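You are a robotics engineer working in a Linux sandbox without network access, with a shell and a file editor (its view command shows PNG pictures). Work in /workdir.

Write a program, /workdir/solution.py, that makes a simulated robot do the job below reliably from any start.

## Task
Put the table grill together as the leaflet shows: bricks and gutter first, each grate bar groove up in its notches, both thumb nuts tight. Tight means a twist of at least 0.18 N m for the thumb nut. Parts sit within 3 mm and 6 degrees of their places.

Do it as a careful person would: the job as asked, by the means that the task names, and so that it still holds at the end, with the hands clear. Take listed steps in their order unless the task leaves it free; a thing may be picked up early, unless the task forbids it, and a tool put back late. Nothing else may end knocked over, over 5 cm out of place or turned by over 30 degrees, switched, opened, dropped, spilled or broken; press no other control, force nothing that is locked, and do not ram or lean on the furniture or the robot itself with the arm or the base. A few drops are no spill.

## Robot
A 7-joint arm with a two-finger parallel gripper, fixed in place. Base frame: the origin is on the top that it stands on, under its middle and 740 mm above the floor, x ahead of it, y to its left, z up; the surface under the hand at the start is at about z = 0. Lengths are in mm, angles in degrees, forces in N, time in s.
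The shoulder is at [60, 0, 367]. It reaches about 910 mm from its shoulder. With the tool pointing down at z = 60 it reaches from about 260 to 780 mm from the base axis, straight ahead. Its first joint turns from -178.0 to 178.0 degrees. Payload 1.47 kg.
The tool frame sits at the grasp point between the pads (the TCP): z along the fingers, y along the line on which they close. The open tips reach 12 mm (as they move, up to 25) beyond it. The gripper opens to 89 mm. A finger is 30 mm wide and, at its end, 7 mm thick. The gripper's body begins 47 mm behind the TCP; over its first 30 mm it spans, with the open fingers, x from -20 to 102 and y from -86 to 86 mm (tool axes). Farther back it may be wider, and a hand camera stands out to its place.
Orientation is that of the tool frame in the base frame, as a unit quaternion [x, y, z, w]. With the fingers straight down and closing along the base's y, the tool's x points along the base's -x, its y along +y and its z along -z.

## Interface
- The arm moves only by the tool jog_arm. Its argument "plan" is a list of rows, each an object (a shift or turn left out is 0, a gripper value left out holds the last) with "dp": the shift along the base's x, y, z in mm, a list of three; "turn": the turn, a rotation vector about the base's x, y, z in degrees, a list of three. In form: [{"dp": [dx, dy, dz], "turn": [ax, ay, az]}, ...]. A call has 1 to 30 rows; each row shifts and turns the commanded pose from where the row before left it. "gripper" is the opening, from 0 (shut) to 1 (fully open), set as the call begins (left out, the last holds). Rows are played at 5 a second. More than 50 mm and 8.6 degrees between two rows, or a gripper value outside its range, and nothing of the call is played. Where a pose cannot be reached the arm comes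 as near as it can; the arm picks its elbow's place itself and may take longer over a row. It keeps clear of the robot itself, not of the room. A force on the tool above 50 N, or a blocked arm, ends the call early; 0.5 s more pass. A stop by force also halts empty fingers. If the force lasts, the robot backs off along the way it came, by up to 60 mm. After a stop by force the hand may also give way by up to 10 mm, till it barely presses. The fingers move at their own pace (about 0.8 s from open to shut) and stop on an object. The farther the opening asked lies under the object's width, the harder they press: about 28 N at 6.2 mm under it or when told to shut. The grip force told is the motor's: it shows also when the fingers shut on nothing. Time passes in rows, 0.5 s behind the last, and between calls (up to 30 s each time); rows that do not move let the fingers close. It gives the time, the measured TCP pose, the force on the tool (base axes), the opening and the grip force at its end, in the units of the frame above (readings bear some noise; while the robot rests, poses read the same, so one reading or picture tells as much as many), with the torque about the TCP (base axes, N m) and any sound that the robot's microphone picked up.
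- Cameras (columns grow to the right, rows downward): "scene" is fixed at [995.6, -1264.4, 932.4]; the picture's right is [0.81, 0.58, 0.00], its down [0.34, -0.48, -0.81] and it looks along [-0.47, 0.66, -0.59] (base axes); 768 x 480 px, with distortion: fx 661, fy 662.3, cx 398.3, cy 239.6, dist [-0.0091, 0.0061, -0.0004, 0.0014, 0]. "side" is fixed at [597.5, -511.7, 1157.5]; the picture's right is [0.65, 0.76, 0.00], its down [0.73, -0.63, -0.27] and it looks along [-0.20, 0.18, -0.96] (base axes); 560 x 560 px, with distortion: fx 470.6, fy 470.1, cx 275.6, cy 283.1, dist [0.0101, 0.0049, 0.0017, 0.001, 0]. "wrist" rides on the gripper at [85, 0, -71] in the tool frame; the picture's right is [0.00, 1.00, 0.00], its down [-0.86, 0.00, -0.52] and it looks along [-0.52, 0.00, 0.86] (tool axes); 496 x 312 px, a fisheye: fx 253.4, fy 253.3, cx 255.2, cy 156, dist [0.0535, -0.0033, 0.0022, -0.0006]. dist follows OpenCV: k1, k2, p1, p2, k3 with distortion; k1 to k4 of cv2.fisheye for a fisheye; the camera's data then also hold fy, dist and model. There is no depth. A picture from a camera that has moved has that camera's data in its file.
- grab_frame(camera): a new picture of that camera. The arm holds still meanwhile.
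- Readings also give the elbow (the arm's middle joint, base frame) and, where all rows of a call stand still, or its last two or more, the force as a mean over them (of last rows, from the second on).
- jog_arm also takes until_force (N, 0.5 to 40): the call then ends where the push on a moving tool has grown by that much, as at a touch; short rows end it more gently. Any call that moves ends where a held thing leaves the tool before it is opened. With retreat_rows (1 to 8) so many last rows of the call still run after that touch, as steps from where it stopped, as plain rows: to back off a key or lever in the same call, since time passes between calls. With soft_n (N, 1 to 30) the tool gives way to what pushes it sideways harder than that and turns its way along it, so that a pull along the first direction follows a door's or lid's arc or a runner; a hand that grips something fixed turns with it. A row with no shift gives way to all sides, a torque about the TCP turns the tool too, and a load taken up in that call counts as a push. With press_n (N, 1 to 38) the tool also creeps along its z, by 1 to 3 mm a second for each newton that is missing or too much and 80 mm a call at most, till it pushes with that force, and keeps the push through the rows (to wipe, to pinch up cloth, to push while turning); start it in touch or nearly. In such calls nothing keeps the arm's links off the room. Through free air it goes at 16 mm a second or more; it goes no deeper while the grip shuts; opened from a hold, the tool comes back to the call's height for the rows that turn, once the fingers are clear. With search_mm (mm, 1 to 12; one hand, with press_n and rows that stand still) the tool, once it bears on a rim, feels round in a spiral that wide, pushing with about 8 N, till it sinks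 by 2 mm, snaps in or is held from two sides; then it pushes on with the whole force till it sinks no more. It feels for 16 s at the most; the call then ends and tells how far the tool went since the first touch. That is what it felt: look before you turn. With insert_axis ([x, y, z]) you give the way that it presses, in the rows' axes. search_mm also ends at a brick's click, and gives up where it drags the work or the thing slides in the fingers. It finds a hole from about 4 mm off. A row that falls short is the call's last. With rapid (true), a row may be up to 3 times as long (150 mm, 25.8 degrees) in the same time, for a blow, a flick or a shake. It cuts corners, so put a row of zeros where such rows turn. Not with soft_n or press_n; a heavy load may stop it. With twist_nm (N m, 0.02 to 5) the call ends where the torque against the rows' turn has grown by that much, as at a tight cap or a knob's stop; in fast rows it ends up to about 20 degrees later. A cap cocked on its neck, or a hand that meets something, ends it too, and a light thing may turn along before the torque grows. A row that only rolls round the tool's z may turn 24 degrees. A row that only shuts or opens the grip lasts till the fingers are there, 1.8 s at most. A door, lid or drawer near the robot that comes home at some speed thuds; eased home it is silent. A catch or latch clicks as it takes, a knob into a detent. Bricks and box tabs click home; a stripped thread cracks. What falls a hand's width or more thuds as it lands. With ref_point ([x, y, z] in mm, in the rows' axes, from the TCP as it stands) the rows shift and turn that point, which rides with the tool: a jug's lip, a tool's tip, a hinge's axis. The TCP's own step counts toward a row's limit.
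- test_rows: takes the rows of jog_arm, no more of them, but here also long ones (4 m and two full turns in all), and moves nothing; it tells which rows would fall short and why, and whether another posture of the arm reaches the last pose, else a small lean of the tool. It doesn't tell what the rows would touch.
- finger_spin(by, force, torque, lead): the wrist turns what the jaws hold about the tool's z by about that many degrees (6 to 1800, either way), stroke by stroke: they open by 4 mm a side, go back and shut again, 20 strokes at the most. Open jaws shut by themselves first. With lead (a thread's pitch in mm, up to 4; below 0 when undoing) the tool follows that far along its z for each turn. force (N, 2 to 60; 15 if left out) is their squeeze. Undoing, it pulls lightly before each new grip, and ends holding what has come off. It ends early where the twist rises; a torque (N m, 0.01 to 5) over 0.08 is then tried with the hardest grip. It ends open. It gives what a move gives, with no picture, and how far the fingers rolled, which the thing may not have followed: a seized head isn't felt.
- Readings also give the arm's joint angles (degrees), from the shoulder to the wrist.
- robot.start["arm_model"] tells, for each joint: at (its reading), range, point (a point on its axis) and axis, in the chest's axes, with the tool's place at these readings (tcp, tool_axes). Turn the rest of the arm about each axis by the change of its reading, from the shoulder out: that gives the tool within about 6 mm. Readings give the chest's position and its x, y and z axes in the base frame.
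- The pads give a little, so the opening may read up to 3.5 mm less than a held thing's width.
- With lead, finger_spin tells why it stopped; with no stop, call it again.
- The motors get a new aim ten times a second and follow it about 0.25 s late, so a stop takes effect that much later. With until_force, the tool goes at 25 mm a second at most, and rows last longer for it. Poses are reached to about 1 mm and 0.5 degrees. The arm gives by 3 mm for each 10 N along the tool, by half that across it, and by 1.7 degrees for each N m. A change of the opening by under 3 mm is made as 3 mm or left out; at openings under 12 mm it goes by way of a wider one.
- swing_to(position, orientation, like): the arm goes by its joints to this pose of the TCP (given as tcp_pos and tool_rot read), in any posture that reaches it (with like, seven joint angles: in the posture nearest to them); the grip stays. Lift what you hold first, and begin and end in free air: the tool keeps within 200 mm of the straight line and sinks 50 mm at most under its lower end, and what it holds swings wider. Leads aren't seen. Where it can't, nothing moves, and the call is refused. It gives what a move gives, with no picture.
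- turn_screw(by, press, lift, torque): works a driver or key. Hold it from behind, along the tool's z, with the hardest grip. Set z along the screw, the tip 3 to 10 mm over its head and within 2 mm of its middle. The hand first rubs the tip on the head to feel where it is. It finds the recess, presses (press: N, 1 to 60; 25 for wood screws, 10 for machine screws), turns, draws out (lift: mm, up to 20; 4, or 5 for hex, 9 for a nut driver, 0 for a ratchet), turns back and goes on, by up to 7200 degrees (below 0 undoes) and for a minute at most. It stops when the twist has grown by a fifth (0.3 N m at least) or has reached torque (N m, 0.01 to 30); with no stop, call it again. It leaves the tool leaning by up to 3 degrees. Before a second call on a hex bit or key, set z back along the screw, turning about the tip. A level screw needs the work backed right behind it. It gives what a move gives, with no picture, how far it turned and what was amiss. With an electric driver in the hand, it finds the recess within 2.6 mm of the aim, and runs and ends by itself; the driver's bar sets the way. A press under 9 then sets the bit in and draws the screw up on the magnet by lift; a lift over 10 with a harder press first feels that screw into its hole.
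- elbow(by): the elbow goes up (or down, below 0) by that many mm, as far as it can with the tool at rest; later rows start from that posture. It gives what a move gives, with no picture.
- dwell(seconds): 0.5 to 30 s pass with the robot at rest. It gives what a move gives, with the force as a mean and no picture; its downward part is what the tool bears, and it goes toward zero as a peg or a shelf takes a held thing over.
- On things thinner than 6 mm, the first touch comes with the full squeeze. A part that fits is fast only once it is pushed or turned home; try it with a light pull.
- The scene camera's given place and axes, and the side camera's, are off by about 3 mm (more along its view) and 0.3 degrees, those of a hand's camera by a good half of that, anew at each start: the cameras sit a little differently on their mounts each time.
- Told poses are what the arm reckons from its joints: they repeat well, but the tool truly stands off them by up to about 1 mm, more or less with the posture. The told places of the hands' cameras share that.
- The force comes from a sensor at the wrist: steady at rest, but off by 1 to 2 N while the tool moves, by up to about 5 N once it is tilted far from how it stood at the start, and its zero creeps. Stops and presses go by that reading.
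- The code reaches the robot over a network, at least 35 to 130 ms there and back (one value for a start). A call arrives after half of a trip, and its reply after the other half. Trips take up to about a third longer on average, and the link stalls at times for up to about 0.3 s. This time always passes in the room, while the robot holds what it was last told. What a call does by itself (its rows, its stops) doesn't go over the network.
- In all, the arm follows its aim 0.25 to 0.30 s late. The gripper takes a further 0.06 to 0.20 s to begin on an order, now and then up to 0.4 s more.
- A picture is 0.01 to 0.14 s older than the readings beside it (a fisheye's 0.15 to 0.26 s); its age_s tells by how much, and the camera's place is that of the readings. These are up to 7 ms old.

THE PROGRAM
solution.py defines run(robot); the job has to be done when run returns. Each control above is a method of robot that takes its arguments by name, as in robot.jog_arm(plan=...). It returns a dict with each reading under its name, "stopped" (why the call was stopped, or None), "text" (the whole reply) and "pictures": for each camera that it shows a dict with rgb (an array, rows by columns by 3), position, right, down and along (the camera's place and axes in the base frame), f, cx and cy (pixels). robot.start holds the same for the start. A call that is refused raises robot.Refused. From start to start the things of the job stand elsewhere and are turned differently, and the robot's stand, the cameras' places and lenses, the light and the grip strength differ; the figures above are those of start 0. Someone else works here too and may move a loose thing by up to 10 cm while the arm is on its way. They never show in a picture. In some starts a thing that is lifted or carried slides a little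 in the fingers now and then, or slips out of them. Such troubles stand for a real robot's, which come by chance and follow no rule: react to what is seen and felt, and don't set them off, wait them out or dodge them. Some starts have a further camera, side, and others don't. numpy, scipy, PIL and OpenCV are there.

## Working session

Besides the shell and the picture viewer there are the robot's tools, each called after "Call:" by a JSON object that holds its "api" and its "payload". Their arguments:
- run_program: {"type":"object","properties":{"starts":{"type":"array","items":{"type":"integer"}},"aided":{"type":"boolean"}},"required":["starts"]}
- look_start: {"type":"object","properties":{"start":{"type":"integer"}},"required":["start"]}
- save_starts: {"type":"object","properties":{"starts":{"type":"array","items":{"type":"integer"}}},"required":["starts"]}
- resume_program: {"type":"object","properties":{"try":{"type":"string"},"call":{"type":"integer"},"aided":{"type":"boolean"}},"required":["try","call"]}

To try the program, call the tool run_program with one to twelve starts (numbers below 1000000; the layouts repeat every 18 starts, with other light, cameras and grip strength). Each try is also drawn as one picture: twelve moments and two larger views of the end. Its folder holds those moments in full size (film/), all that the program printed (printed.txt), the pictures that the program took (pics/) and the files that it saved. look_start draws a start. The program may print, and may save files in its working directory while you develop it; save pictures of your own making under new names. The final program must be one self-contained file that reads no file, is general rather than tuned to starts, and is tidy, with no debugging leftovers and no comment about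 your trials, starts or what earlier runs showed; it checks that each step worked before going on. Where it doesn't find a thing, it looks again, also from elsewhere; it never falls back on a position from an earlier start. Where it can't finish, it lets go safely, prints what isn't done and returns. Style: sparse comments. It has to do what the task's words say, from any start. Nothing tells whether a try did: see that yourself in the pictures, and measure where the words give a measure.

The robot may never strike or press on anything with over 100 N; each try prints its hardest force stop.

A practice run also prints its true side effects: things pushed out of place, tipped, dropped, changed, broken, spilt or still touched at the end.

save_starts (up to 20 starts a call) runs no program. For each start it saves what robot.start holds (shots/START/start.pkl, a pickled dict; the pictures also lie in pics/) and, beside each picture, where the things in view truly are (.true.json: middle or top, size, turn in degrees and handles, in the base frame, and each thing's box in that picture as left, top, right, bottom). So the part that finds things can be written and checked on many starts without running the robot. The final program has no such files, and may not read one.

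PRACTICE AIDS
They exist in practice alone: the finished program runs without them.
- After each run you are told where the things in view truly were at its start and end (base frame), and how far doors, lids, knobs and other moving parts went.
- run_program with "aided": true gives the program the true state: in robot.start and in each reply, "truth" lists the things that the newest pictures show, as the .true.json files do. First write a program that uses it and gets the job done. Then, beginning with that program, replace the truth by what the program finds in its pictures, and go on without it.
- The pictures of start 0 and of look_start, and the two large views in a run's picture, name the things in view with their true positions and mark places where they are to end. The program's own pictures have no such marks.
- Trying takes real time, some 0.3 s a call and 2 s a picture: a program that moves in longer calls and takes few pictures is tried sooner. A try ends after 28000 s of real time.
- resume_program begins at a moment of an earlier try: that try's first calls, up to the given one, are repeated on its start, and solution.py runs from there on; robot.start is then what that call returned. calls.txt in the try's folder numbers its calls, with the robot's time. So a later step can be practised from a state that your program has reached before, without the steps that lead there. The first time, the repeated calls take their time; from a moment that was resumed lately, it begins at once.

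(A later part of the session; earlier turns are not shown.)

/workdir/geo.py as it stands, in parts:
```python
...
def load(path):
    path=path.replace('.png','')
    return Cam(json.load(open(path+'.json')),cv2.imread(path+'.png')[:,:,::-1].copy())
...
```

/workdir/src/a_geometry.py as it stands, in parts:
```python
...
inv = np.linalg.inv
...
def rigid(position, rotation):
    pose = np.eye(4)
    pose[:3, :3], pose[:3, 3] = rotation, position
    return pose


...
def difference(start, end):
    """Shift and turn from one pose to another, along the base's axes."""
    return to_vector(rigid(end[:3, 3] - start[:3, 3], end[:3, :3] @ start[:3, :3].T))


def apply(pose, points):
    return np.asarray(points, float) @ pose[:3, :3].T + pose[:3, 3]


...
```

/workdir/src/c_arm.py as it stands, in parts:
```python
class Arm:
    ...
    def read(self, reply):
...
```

Call:
{"api": "run_program", "payload": {"starts": [9,10,11,12,13,14,15,16,17]}}

```text
start 9: the program ran to its end; ended at 29 s after 24 calls; force stops 0; side effects: none; picture: runs/009_start9/film.png
truly, at the start (base frame, mm): grill firebox middle [267.0, -287.0, 58.0], turned 89.0 degrees; firebrick middle [469.0, -464.0, 11.0], turned -176.0 degrees; firebrick middle [440.0, -389.0, 11.0], turned 178.0 degrees; firebrick middle [477.0, -295.0, 11.0], turned 164.0 degrees; fat gutter middle [297.0, 107.0, 11.0], turned 178.0 degrees; notched rail middle [310.0, -57.0, 20.0], turned -177.0 degrees; notched rail middle [308.0, -12.0, 20.0], turned -177.0 degrees; wind shield middle [306.0, 33.0, 50.0], turned -177.0 degrees; grate bar middle [434.0, -624.0, 18.0], turned 176.0 degrees; grate bar middle [399.0, -622.0, 18.0], turned 176.0 degrees; grate bar middle [363.0, -620.0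, 18.0], turned 176.0 degrees; grate bar middle [327.0, -617.0, 18.0], turned 176.0 degrees; grate bar middle [291.0, -615.0, 18.0], turned 176.0 degrees; grate bar middle [255.0, -613.0, 18.0], turned 176.0 degrees; grate bar middle [219.0, -611.0, 18.0], turned 176.0 degrees; grate bar middle [183.0, -608.0, 18.0], turned 176.0 degrees
truly, at the end (base frame, mm): grill firebox middle [267.0, -287.0, 58.0], turned 89.0 degrees; firebrick middle [469.0, -464.0, 11.0], turned -176.0 degrees; firebrick middle [440.0, -389.0, 11.0], turned 178.0 degrees; firebrick middle [477.0, -295.0, 11.0], turned 164.0 degrees; fat gutter middle [297.0, 107.0, 11.0], turned 178.0 degrees; notched rail middle [310.0, -57.0, 20.0], turned -177.0 degrees; notched rail middle [308.0, -12.0, 20.0], turned -177.0 degrees; wind shield middle [306.0, 33.0, 50.0], turned -177.0 degrees; grate bar middle [434.0, -624.0, 18.0], turned 176.0 degrees; grate bar middle [399.0, -622.0, 18.0], turned 176.0 degrees; grate bar middle [363.0, -620.0, 18.0], turned 176.0 degrees; grate bar middle [327.0, -617.0, 18.0], turned 176.0 degrees; grate bar middle [291.0, -615.0, 18.0], turned 176.0 degrees; grate bar middle [255.0, -613.0, 18.0], turned 176.0 degrees; grate bar middle [219.0, -611.0, 18.0], turned 176.0 degrees; grate bar middle [183.0, -608.0, 18.0], turned 176.0 degrees

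start 10: the program ran to its end; ended at 29 s after 24 calls; force stops 0; side effects: none; picture: runs/009_start10/film.png
truly, at the start (base frame, mm): grill firebox middle [330.0, -292.0, 58.0], turned 89.0 degrees; firebrick middle [514.0, -478.0, 11.0], turned -158.0 degrees; firebrick middle [511.0, -387.0, 11.0], turned 172.0 degrees; firebrick middle [524.0, -301.0, 11.0], turned -169.0 degrees; fat gutter middle [349.0, 110.0, 11.0], turned 177.0 degrees; notched rail middle [303.0, -59.0, 20.0], turned 175.0 degrees; notched rail middle [307.0, -14.0, 20.0], turned 175.0 degrees; wind shield middle [311.0, 31.0, 50.0], turned 175.0 degrees; grate bar middle [446.0, -637.0, 18.0], turned 174.0 degrees; grate bar middle [410.0, -633.0, 18.0], turned 174.0 degrees; grate bar middle [374.0, -630.0, 18.0], turned 174.0 degrees; grate bar middle [339.0, -626.0, 18.0], turned 174.0 degrees; grate bar middle [303.0, -622.0, 18.0], turned 174.0 degrees; grate bar middle [267.0, -619.0, 18.0], turned 174.0 degrees; grate bar middle [231.0, -615.0, 18.0], turned 174.0 degrees; grate bar middle [195.0, -612.0, 18.0], turned 174.0 degrees
truly, at the end (base frame, mm): grill firebox middle [330.0, -292.0, 58.0], turned 89.0 degrees; firebrick middle [514.0, -478.0, 11.0], turned -158.0 degrees; firebrick middle [511.0, -387.0, 11.0], turned 172.0 degrees; firebrick middle [524.0, -301.0, 11.0], turned -169.0 degrees; fat gutter middle [349.0, 110.0, 11.0], turned 177.0 degrees; notched rail middle [303.0, -59.0, 20.0], turned 175.0 degrees; notched rail middle [307.0, -14.0, 20.0], turned 175.0 degrees; wind shield middle [311.0, 31.0, 50.0], turned 175.0 degrees; grate bar middle [446.0, -637.0, 18.0], turned 174.0 degrees; grate bar middle [410.0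, -633.0, 18.0], turned 174.0 degrees; grate bar middle [374.0, -630.0, 18.0], turned 174.0 degrees; grate bar middle [339.0, -626.0, 18.0], turned 174.0 degrees; grate bar middle [303.0, -622.0, 18.0], turned 174.0 degrees; grate bar middle [267.0, -619.0, 18.0], turned 174.0 degrees; grate bar middle [231.0, -615.0, 18.0], turned 174.0 degrees; grate bar middle [195.0, -612.0, 18.0], turned 174.0 degrees

start 11: the program ran to its end; ended at 30 s after 24 calls; force stops 0; side effects: none; picture: runs/009_start11/film.png
truly, at the start (base frame, mm): grill firebox middle [248.0, -364.0, 58.0], turned 87.0 degrees; firebrick middle [455.0, -505.0, 11.0], turned -178.0 degrees; firebrick middle [432.0, -425.0, 11.0], turned -171.0 degrees; firebrick middle [470.0, -341.0, 11.0], turned 175.0 degrees; fat gutter middle [346.0, 50.0, 11.0], turned 175.0 degrees; notched rail middle [271.0, -118.0, 20.0], turned -174.0 degrees; notched rail middle [267.0, -74.0, 20.0], turned -174.0 degrees; wind shield middle [262.0, -28.0, 50.0], turned -174.0 degrees; grate bar middle [407.0, -667.0, 18.0], turned -180.0 degrees; grate bar middle [371.0, -667.0, 18.0], turned -180.0 degrees; grate bar middle [335.0, -668.0, 18.0], turned -180.0 degrees; grate bar middle [299.0, -668.0, 18.0], turned -180.0 degrees; grate bar middle [263.0, -668.0, 18.0], turned -180.0 degrees; grate bar middle [227.0, -668.0, 18.0], turned -180.0 degrees; grate bar middle [191.0, -669.0, 18.0], turned -180.0 degrees; grate bar middle [155.0, -669.0, 18.0], turned -180.0 degrees
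truly, at the end (base frame, mm): grill firebox middle [248.0, -364.0, 58.0], turned 87.0 degrees; firebrick middle [455.0, -505.0, 11.0], turned -178.0 degrees; firebrick middle [432.0, -425.0, 11.0], turned -171.0 degrees; firebrick middle [470.0, -341.0, 11.0], turned 175.0 degrees; fat gutter middle [346.0, 50.0, 11.0], turned 175.0 degrees; notched rail middle [271.0, -118.0, 20.0], turned -174.0 degrees; notched rail middle [267.0, -74.0, 20.0], turned -174.0 degrees; wind shield middle [262.0, -28.0, 50.0], turned -174.0 degrees; grate bar middle [407.0, -667.0, 18.0], turned -180.0 degrees; grate bar middle [371.0, -667.0, 18.0], turned -180.0 degrees; grate bar middle [335.0, -668.0, 18.0], turned -180.0 degrees; grate bar middle [299.0, -668.0, 18.0], turned -180.0 degrees; grate bar middle [263.0, -668.0, 18.0], turned -180.0 degrees; grate bar middle [227.0, -668.0, 18.0], turned -180.0 degrees; grate bar middle [191.0, -669.0, 18.0], turned -180.0 degrees; grate bar middle [155.0, -669.0, 18.0], turned -180.0 degrees

start 12: the program ran to its end; ended at 29 s after 24 calls; force stops 0; side effects: none; picture: runs/009_start12/film.png
truly, at the start (base frame, mm): grill firebox middle [267.0, -361.0, 58.0], turned 101.0 degrees; firebrick middle [468.0, -519.0, 11.0], turned 177.0 degrees; firebrick middle [474.0, -428.0, 11.0], turned -179.0 degrees; firebrick middle [469.0, -335.0, 11.0], turned -172.0 degrees; fat gutter middle [243.0, 25.0, 11.0], turned 179.0 degrees; notched rail middle [309.0, -122.0, 20.0], turned 174.0 degrees; notched rail middle [314.0, -77.0, 20.0], turned 174.0 degrees; wind shield middle [319.0, -32.0, 50.0], turned 174.0 degrees; grate bar middle [399.0, -674.0, 18.0], turned -175.0 degrees; grate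 bar middle [364.0, -677.0, 18.0], turned -175.0 degrees; grate bar middle [328.0, -680.0, 18.0], turned -175.0 degrees; grate bar middle [292.0, -683.0, 18.0], turned -175.0 degrees; grate bar middle [256.0, -686.0, 18.0], turned -175.0 degrees; grate bar middle [220.0, -689.0, 18.0], turned -175.0 degrees; grate bar middle [184.0, -692.0, 18.0], turned -175.0 degrees; grate bar middle [148.0, -695.0, 18.0], turned -175.0 degrees
truly, at the end (base frame, mm): grill firebox middle [267.0, -361.0, 58.0], turned 101.0 degrees; firebrick middle [468.0, -519.0, 11.0], turned 177.0 degrees; firebrick middle [474.0, -428.0, 11.0], turned -179.0 degrees; firebrick middle [469.0, -335.0, 11.0], turned -172.0 degrees; fat gutter middle [243.0, 25.0, 11.0], turned 179.0 degrees; notched rail middle [309.0, -122.0, 20.0], turned 174.0 degrees; notched rail middle [314.0, -77.0, 20.0], turned 174.0 degrees; wind shield middle [319.0, -32.0, 50.0], turned 174.0 degrees; grate bar middle [399.0, -674.0, 18.0], turned -175.0 degrees; grate bar middle [364.0, -677.0, 18.0], turned -175.0 degrees; grate bar middle [328.0, -680.0, 18.0], turned -175.0 degrees; grate bar middle [292.0, -683.0, 18.0], turned -175.0 degrees; grate bar middle [256.0, -686.0, 18.0], turned -175.0 degrees; grate bar middle [220.0, -689.0, 18.0], turned -175.0 degrees; grate bar middle [184.0, -692.0, 18.0], turned -175.0 degrees; grate bar middle [148.0, -695.0, 18.0], turned -175.0 degrees

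start 13: the program ran to its end; ended at 28 s after 24 calls; force stops 0; side effects: none; picture: runs/009_start13/film.png
truly, at the start (base frame, mm): grill firebox middle [274.0, -320.0, 58.0], turned 89.0 degrees; firebrick middle [462.0, -479.0, 11.0], turned -173.0 degrees; firebrick middle [486.0, -388.0, 11.0], turned 174.0 degrees; firebrick middle [470.0, -287.0, 11.0], turned -169.0 degrees; fat gutter middle [274.0, 118.0, 11.0], turned 178.0 degrees; notched rail middle [320.0, -79.0, 20.0], turned 171.0 degrees; notched rail middle [327.0, -34.0, 20.0], turned 171.0 degrees; wind shield middle [334.0, 11.0, 50.0], turned 171.0 degrees; grate bar middle [496.0, -637.0, 18.0], turned -179.0 degrees; grate bar middle [460.0, -638.0, 18.0], turned -179.0 degrees; grate bar middle [424.0, -639.0, 18.0], turned -179.0 degrees; grate bar middle [388.0, -640.0, 18.0], turned -179.0 degrees; grate bar middle [352.0, -641.0, 18.0], turned -179.0 degrees; grate bar middle [316.0, -642.0, 18.0], turned -179.0 degrees; grate bar middle [280.0, -643.0, 18.0], turned -179.0 degrees; grate bar middle [244.0, -644.0, 18.0], turned -179.0 degrees
truly, at the end (base frame, mm): grill firebox middle [274.0, -320.0, 58.0], turned 89.0 degrees; firebrick middle [462.0, -479.0, 11.0], turned -173.0 degrees; firebrick middle [486.0, -388.0, 11.0], turned 174.0 degrees; firebrick middle [470.0, -287.0, 11.0], turned -169.0 degrees; fat gutter middle [274.0, 118.0, 11.0], turned 178.0 degrees; notched rail middle [320.0, -79.0, 20.0], turned 171.0 degrees; notched rail middle [327.0, -34.0, 20.0], turned 171.0 degrees; wind shield middle [334.0, 11.0, 50.0], turned 171.0 degrees; grate bar middle [496.0, -637.0, 18.0], turned -179.0 degrees; grate bar middle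 [460.0, -638.0, 18.0], turned -179.0 degrees; grate bar middle [424.0, -639.0, 18.0], turned -179.0 degrees; grate bar middle [388.0, -640.0, 18.0], turned -179.0 degrees; grate bar middle [352.0, -641.0, 18.0], turned -179.0 degrees; grate bar middle [316.0, -642.0, 18.0], turned -179.0 degrees; grate bar middle [280.0, -643.0, 18.0], turned -179.0 degrees; grate bar middle [244.0, -644.0, 18.0], turned -179.0 degrees

start 14: the program ran to its end; ended at 34 s after 24 calls; force stops 0; side effects: none; picture: runs/009_start14/film.png
truly, at the start (base frame, mm): grill firebox middle [278.0, -290.0, 58.0], turned 88.0 degrees; firebrick middle [492.0, -469.0, 11.0], turned 177.0 degrees; firebrick middle [483.0, -368.0, 11.0], turned -177.0 degrees; firebrick middle [461.0, -290.0, 11.0], turned -175.0 degrees; fat gutter middle [281.0, 89.0, 11.0], turned -179.0 degrees; notched rail middle [267.0, -59.0, 20.0], turned 177.0 degrees; notched rail middle [269.0, -14.0, 20.0], turned 177.0 degrees; wind shield middle [271.0, 32.0, 50.0], turned 177.0 degrees; grate bar middle [397.0, -586.0, 18.0], turned -176.0 degrees; grate bar middle [361.0, -588.0, 18.0], turned -176.0 degrees; grate bar middle [325.0, -591.0, 18.0], turned -176.0 degrees; grate bar middle [289.0, -593.0, 18.0], turned -176.0 degrees; grate bar middle [253.0, -596.0, 18.0], turned -176.0 degrees; grate bar middle [217.0, -598.0, 18.0], turned -176.0 degrees; grate bar middle [181.0, -601.0, 18.0], turned -176.0 degrees; grate bar middle [145.0, -603.0, 18.0], turned -176.0 degrees
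truly, at the end (base frame, mm): grill firebox middle [278.0, -290.0, 58.0], turned 88.0 degrees; firebrick middle [492.0, -469.0, 11.0], turned 177.0 degrees; firebrick middle [483.0, -368.0, 11.0], turned -177.0 degrees; firebrick middle [461.0, -290.0, 11.0], turned -175.0 degrees; fat gutter middle [281.0, 89.0, 11.0], turned -179.0 degrees; notched rail middle [267.0, -59.0, 20.0], turned 177.0 degrees; notched rail middle [269.0, -14.0, 20.0], turned 177.0 degrees; wind shield middle [271.0, 32.0, 50.0], turned 177.0 degrees; grate bar middle [397.0, -586.0, 18.0], turned -176.0 degrees; grate bar middle [361.0, -588.0, 18.0], turned -176.0 degrees; grate bar middle [325.0, -591.0, 18.0], turned -176.0 degrees; grate bar middle [289.0, -593.0, 18.0], turned -176.0 degrees; grate bar middle [253.0, -596.0, 18.0], turned -176.0 degrees; grate bar middle [217.0, -598.0, 18.0], turned -176.0 degrees; grate bar middle [181.0, -601.0, 18.0], turned -176.0 degrees; grate bar middle [145.0, -603.0, 18.0], turned -176.0 degrees

start 15: the program ran to its end; ended at 31 s after 24 calls; force stops 0; side effects: none; picture: runs/009_start15/film.png
truly, at the start (base frame, mm): grill firebox middle [255.0, -345.0, 58.0], turned 89.0 degrees; firebrick middle [458.0, -508.0, 11.0], turned 178.0 degrees; firebrick middle [491.0, -425.0, 11.0], turned -172.0 degrees; firebrick middle [436.0, -343.0, 11.0], turned 166.0 degrees; fat gutter middle [345.0, 49.0, 11.0], turned -178.0 degrees; notched rail middle [303.0, -113.0, 20.0], turned -177.0 degrees; notched rail middle [300.0, -68.0, 20.0], turned -177.0 degrees; wind shield middle [298.0, -22.0, 50.0], turned -177.0 degrees; grate bar middle [428.0, -695.0, 18.0], turned 169.0 degrees; grate bar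 middle [392.0, -688.0, 18.0], turned 169.0 degrees; grate bar middle [357.0, -681.0, 18.0], turned 169.0 degrees; grate bar middle [322.0, -674.0, 18.0], turned 169.0 degrees; grate bar middle [286.0, -667.0, 18.0], turned 169.0 degrees; grate bar middle [251.0, -661.0, 18.0], turned 169.0 degrees; grate bar middle [216.0, -654.0, 18.0], turned 169.0 degrees; grate bar middle [180.0, -647.0, 18.0], turned 169.0 degrees
truly, at the end (base frame, mm): grill firebox middle [255.0, -345.0, 58.0], turned 89.0 degrees; firebrick middle [458.0, -508.0, 11.0], turned 178.0 degrees; firebrick middle [491.0, -425.0, 11.0], turned -172.0 degrees; firebrick middle [436.0, -343.0, 11.0], turned 166.0 degrees; fat gutter middle [345.0, 49.0, 11.0], turned -178.0 degrees; notched rail middle [303.0, -113.0, 20.0], turned -177.0 degrees; notched rail middle [300.0, -68.0, 20.0], turned -177.0 degrees; wind shield middle [298.0, -22.0, 50.0], turned -177.0 degrees; grate bar middle [428.0, -695.0, 18.0], turned 169.0 degrees; grate bar middle [392.0, -688.0, 18.0], turned 169.0 degrees; grate bar middle [357.0, -681.0, 18.0], turned 169.0 degrees; grate bar middle [322.0, -674.0, 18.0], turned 169.0 degrees; grate bar middle [286.0, -667.0, 18.0], turned 169.0 degrees; grate bar middle [251.0, -661.0, 18.0], turned 169.0 degrees; grate bar middle [216.0, -654.0, 18.0], turned 169.0 degrees; grate bar middle [180.0, -647.0, 18.0], turned 169.0 degrees

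start 16: the program ran to its end; ended at 29 s after 24 calls; force stops 0; side effects: none; picture: runs/009_start16/film.png
truly, at the start (base frame, mm): grill firebox middle [258.0, -308.0, 58.0], turned 85.0 degrees; firebrick middle [479.0, -471.0, 11.0], turned 175.0 degrees; firebrick middle [464.0, -384.0, 11.0], turned 160.0 degrees; firebrick middle [486.0, -290.0, 11.0], turned 178.0 degrees; fat gutter middle [274.0, 100.0, 11.0], turned -172.0 degrees; notched rail middle [329.0, -67.0, 20.0], turned 179.0 degrees; notched rail middle [330.0, -22.0, 20.0], turned 179.0 degrees; wind shield middle [330.0, 23.0, 50.0], turned 179.0 degrees; grate bar middle [402.0, -619.0, 18.0], turned -180.0 degrees; grate bar middle [366.0, -619.0, 18.0], turned -180.0 degrees; grate bar middle [330.0, -620.0, 18.0], turned -180.0 degrees; grate bar middle [294.0, -620.0, 18.0], turned -180.0 degrees; grate bar middle [258.0, -620.0, 18.0], turned -180.0 degrees; grate bar middle [222.0, -620.0, 18.0], turned -180.0 degrees; grate bar middle [186.0, -621.0, 18.0], turned -180.0 degrees; grate bar middle [150.0, -621.0, 18.0], turned -180.0 degrees
truly, at the end (base frame, mm): grill firebox middle [258.0, -308.0, 58.0], turned 85.0 degrees; firebrick middle [479.0, -471.0, 11.0], turned 175.0 degrees; firebrick middle [464.0, -384.0, 11.0], turned 160.0 degrees; firebrick middle [486.0, -290.0, 11.0], turned 178.0 degrees; fat gutter middle [274.0, 100.0, 11.0], turned -172.0 degrees; notched rail middle [329.0, -67.0, 20.0], turned 179.0 degrees; notched rail middle [330.0, -22.0, 20.0], turned 179.0 degrees; wind shield middle [330.0, 23.0, 50.0], turned 179.0 degrees; grate bar middle [402.0, -619.0, 18.0], turned -180.0 degrees; grate bar middle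 [366.0, -619.0, 18.0], turned -180.0 degrees; grate bar middle [330.0, -620.0, 18.0], turned -180.0 degrees; grate bar middle [294.0, -620.0, 18.0], turned -180.0 degrees; grate bar middle [258.0, -620.0, 18.0], turned -180.0 degrees; grate bar middle [222.0, -620.0, 18.0], turned -180.0 degrees; grate bar middle [186.0, -621.0, 18.0], turned -180.0 degrees; grate bar middle [150.0, -621.0, 18.0], turned -180.0 degrees

start 17: the program ran to its end; ended at 29 s after 24 calls; force stops 0; side effects: none; picture: runs/009_start17/film.png
truly, at the start (base frame, mm): grill firebox middle [275.0, -308.0, 58.0], turned 95.0 degrees; firebrick middle [487.0, -475.0, 11.0], turned 173.0 degrees; firebrick middle [462.0, -384.0, 11.0], turned 170.0 degrees; firebrick middle [488.0, -284.0, 11.0], turned -173.0 degrees; fat gutter middle [303.0, 95.0, 11.0], turned 174.0 degrees; notched rail middle [293.0, -68.0, 20.0], turned -178.0 degrees; notched rail middle [291.0, -23.0, 20.0], turned -178.0 degrees; wind shield middle [290.0, 23.0, 50.0], turned -178.0 degrees; grate bar middle [398.0, -613.0, 18.0], turned -174.0 degrees; grate bar middle [362.0, -617.0, 18.0], turned -174.0 degrees; grate bar middle [326.0, -621.0, 18.0], turned -174.0 degrees; grate bar middle [290.0, -625.0, 18.0], turned -174.0 degrees; grate bar middle [255.0, -629.0, 18.0], turned -174.0 degrees; grate bar middle [219.0, -632.0, 18.0], turned -174.0 degrees; grate bar middle [183.0, -636.0, 18.0], turned -174.0 degrees; grate bar middle [147.0, -640.0, 18.0], turned -174.0 degrees
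truly, at the end (base frame, mm): grill firebox middle [275.0, -308.0, 58.0], turned 95.0 degrees; firebrick middle [487.0, -475.0, 11.0], turned 173.0 degrees; firebrick middle [462.0, -384.0, 11.0], turned 170.0 degrees; firebrick middle [488.0, -284.0, 11.0], turned -173.0 degrees; fat gutter middle [303.0, 95.0, 11.0], turned 174.0 degrees; notched rail middle [293.0, -68.0, 20.0], turned -178.0 degrees; notched rail middle [291.0, -23.0, 20.0], turned -178.0 degrees; wind shield middle [290.0, 23.0, 50.0], turned -178.0 degrees; grate bar middle [398.0, -613.0, 18.0], turned -174.0 degrees; grate bar middle [362.0, -617.0, 18.0], turned -174.0 degrees; grate bar middle [326.0, -621.0, 18.0], turned -174.0 degrees; grate bar middle [290.0, -625.0, 18.0], turned -174.0 degrees; grate bar middle [255.0, -629.0, 18.0], turned -174.0 degrees; grate bar middle [219.0, -632.0, 18.0], turned -174.0 degrees; grate bar middle [183.0, -636.0, 18.0], turned -174.0 degrees; grate bar middle [147.0, -640.0, 18.0], turned -174.0 degrees
```

View /workdir/v/a.png

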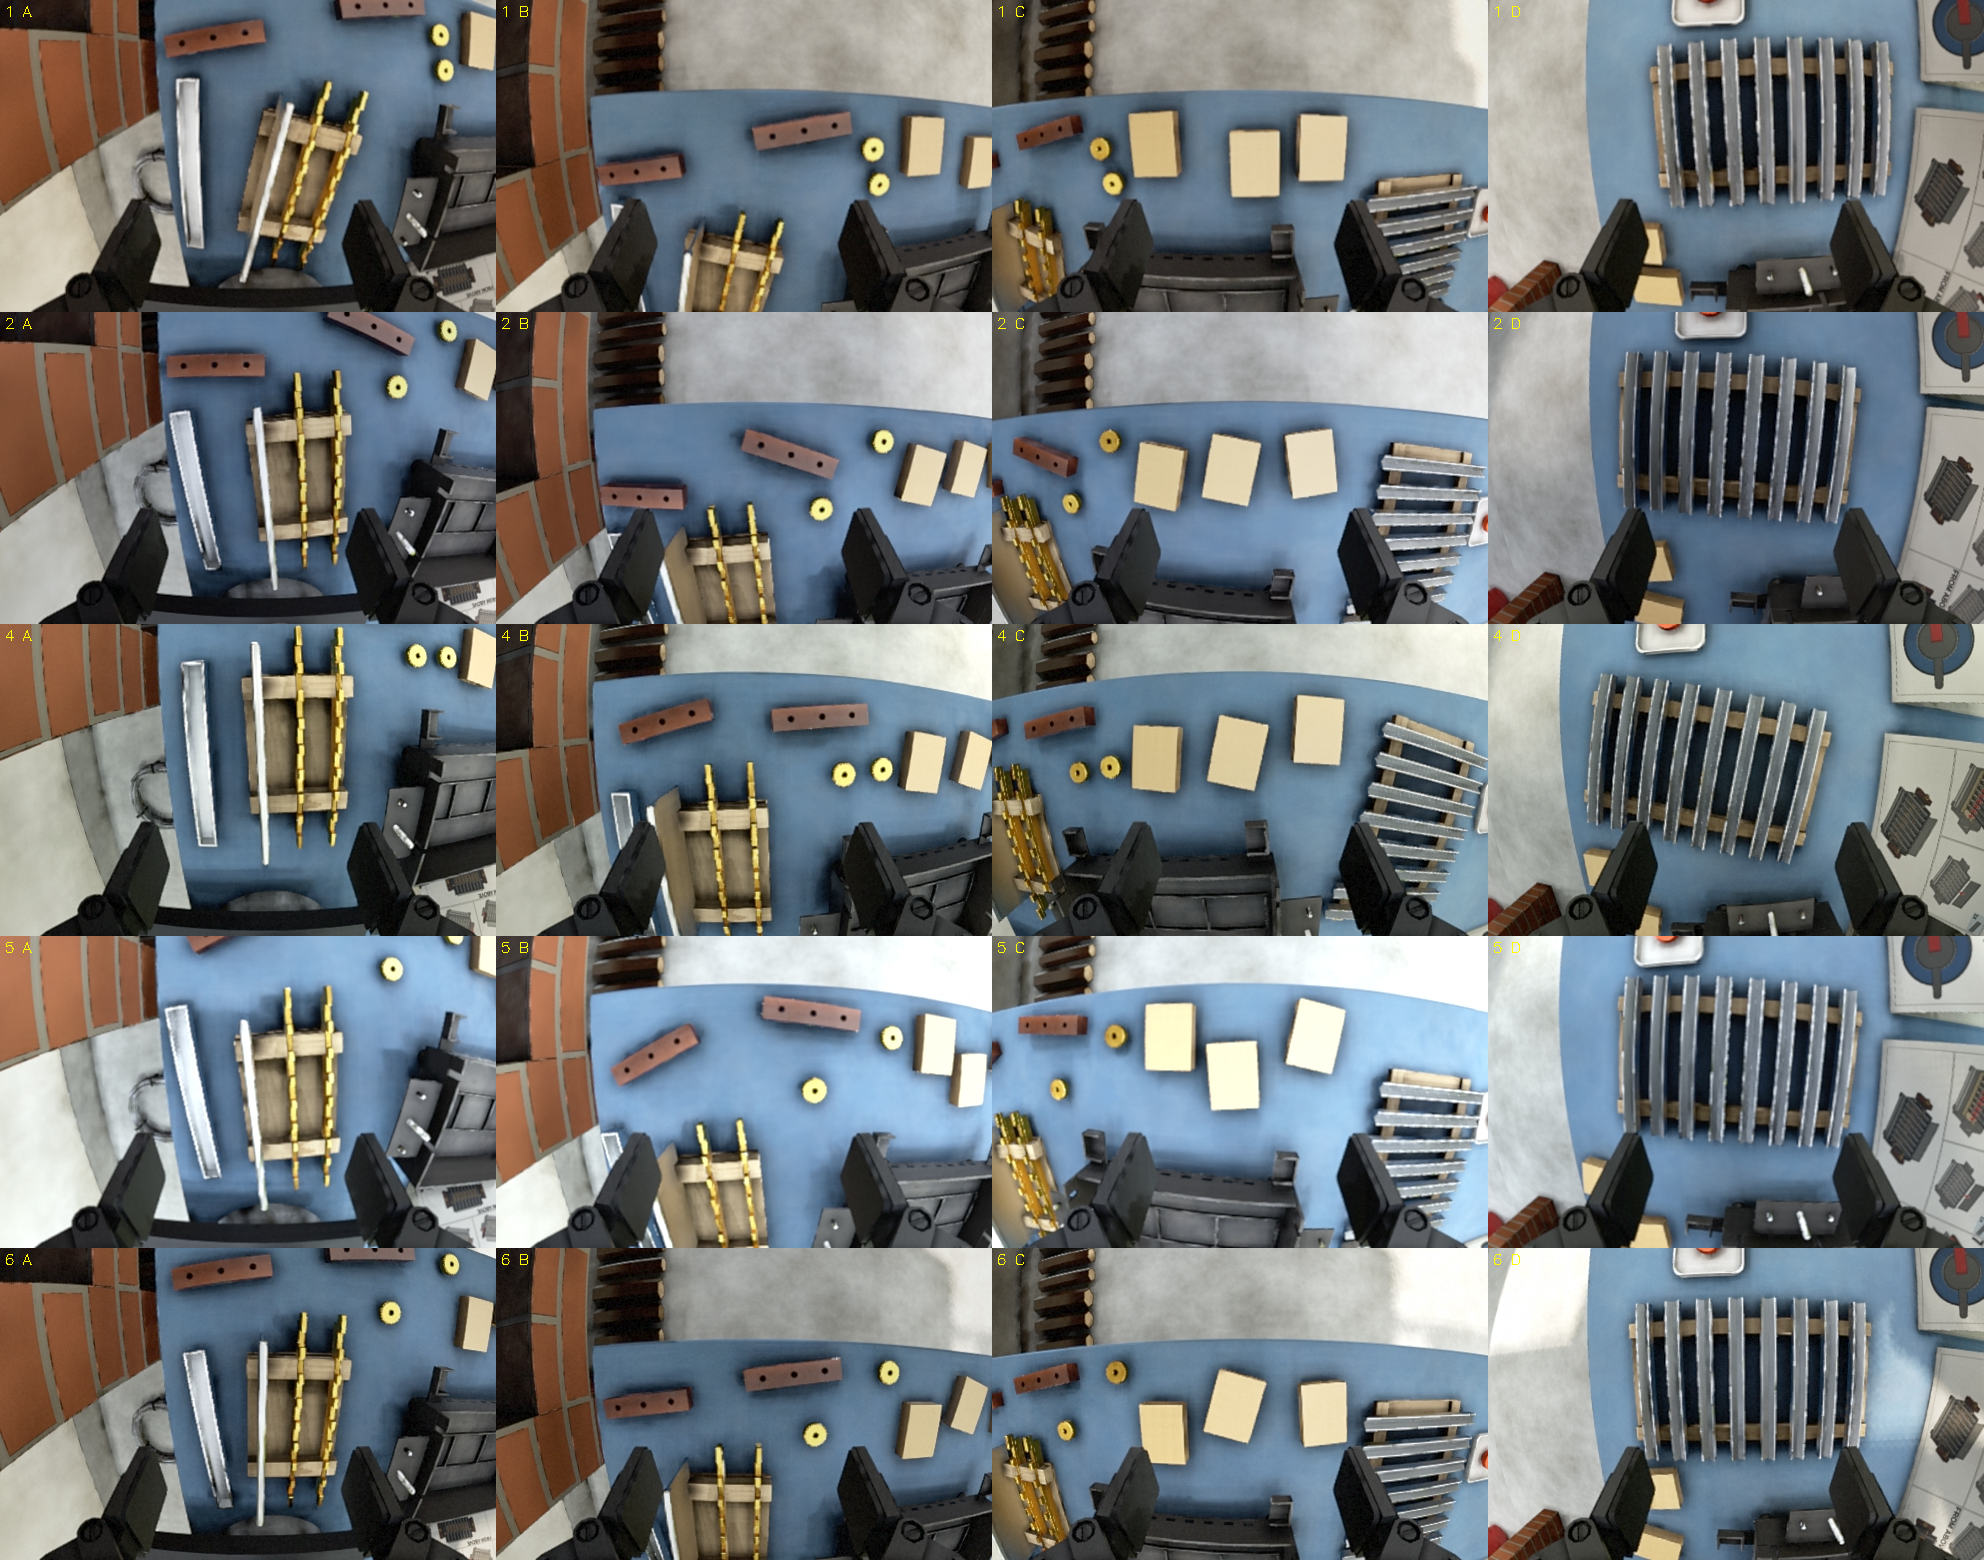

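```bash
cd /workdir && cat dbox.py | head -30; cat > t.py <<'E'
exec(open('src/a_geometry.py').read())
import pickle,glob
np.set_printoptions(precision=3,suppress=True,linewidth=200)
for s in (0,5):
  for d in pickle.load(open(f'runs/008_start{s}/survey.pkl','rb')):
    p=d['pic'];R=np.array([p['right'],p['down'],p['along']]).T
    u,_,v=np.linalg.svd(R);M=inv(d['pose'])@rigid(p['position'],u@v)
    M0=rigid((85,0,-71),np.array([[0,1,0],[-0.8558,0,-0.5173],[-0.5173,0,0.8558]]).T)
    print(d['name'],difference(M0,M),p['position']-apply(d['pose'],(85,0,-71)),p['along'],d['w'])
print({k:v for k,v in p.items() if k!='rgb'})
E
python t.py; tail -5 runs/008_start0/calls.txt
```

```text
from dimfit import *
from rect import BOX,S,X
cubs=mirror([(126,130,-85,85,25,78),(126,130,-85,-69,78,100),(126,130,-61,21,78,100),(126,130,29,85,78,100),
(-126,126,81,85,25,100),(-126,126,-85,-81,25,74),(-126,126,-81,81,25,29),
(-120,120,28,31,29,35),(-120,120,-31,-28,29,35),(38,41,-28,28,29,35),(117,120,-28,28,29,35),
(130,178,-50,50,71,75),(102,125,-131,-85,43,46),(102,125,-131,-128,46,56),(102,125,-99,-96,46,56),(122,125,-128,-99,46,56),
(96,111,90,93,58,92),(111,114,85,93,58,97)],0)
names=[k for k in S if k[0] in 'fegb' and k[:2] not in('ba','br') or k=='top']
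print(names)
cams=[Cam(S[k]['pic']) for k in names]
o,R=BOX
x,cs=dimfit(cubs,[0],(o+R@[0,1,0],R),cams,X,fixed=[(1,50)],show=[names.index(k) for k in ('f0','e3','b1','f6')])
pickle.dump((x,dict(zip(names,cs))),open('boxfit.pkl','wb'))
c-180 [-0.7   -0.2    0.2   -0.045 -0.08   0.074] [ 0.7 -0.2 -0.2] [ 0.518 -0.    -0.855] 88.8
c-90 [ 0.5   -0.6    0.1    0.049 -0.046  0.034] [ 0.6 -0.5 -0.1] [ 0.001  0.518 -0.855] 88.8
c90 [-0.298  0.561  0.102 -0.095  0.054  0.063] [ 0.56 -0.3  -0.1 ] [ 0.002 -0.516 -0.856] 88.8
c0 [0.9   0.542 0.101 0.04  0.046 0.004] [ 0.9   -0.542 -0.1  ] [-0.517 -0.001 -0.856] 88.8
A [ 0.71   0.6   -0.015  0.007  0.079  0.109] [ 0.697 -0.6    0.138] [-0.36   0.001 -0.933] 88.8
B [0.33  0.3   0.466 0.057 0.075 0.04 ] [ 0.47  -0.3   -0.325] [-0.192  0.001 -0.982] 88.8
C [ 0.577  0.587  0.117 -0.021  0.071  0.004] [ 0.581 -0.588  0.085] [-0.194  0.002 -0.981] 88.8
D [ 0.517 -0.877  0.155 -0.052  0.002  0.044] [ 0.878 -0.537  0.028] [-0.003  0.197 -0.98 ] 88.8
c-180 [-0.8    0.2   -0.2    0.006 -0.108 -0.008] [0.8 0.2 0.2] [ 0.519 -0.    -0.855] 88.9
c-90 [ 0.    -0.8    0.019  0.126 -0.089  0.08 ] [ 0.799 -0.001 -0.02 ] [ 0.001  0.517 -0.856] 88.9
c90 [ 0.301  0.36   0.001 -0.147 -0.005 -0.075] [ 0.36  0.3  -0.  ] [ 0.004 -0.517 -0.856] 88.9
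c0 [ 0.959 -0.044  0.027  0.054  0.164  0.057] [ 0.959  0.046 -0.029] [-0.517 -0.003 -0.856] 88.9
A [ 1.05  -0.282  0.191 -0.009  0.113  0.105] [ 1.066  0.286 -0.004] [-0.357 -0.001 -0.934] 88.9
B [ 0.748 -0.444  0.193 -0.032  0.11   0.016] [0.77  0.443 0.075] [-0.191  0.    -0.982] 88.9
C [ 1.045 -0.024  0.289 -0.037  0.113  0.046] [1.081 0.026 0.085] [-0.193  0.001 -0.981] 88.9
D [-0.238 -0.72  -0.148  0.098  0.079  0.112] [0.721 0.273 0.059] [ 0.004  0.193 -0.981] 88.9
{'position': array([ 340.1, -659.6,  310.1]), 'right': array([-1.   ,  0.002, -0.004]), 'down': array([0.002, 0.981, 0.193]), 'along': array([ 0.004,  0.193, -0.981]), 'f': 253.4, 'cx': 255.2, 'cy': 156.0, 'fy': 253.3, 'dist': array([ 0.053, -0.003,  0.002, -0.001]), 'model': 'fisheye', 'age_s': 0.192}
20 22.9 s jog_arm
21 22.9 s grab_frame
22 25.8 s swing_to
23 26.8 s jog_arm
24 26.9 s grab_frame
```

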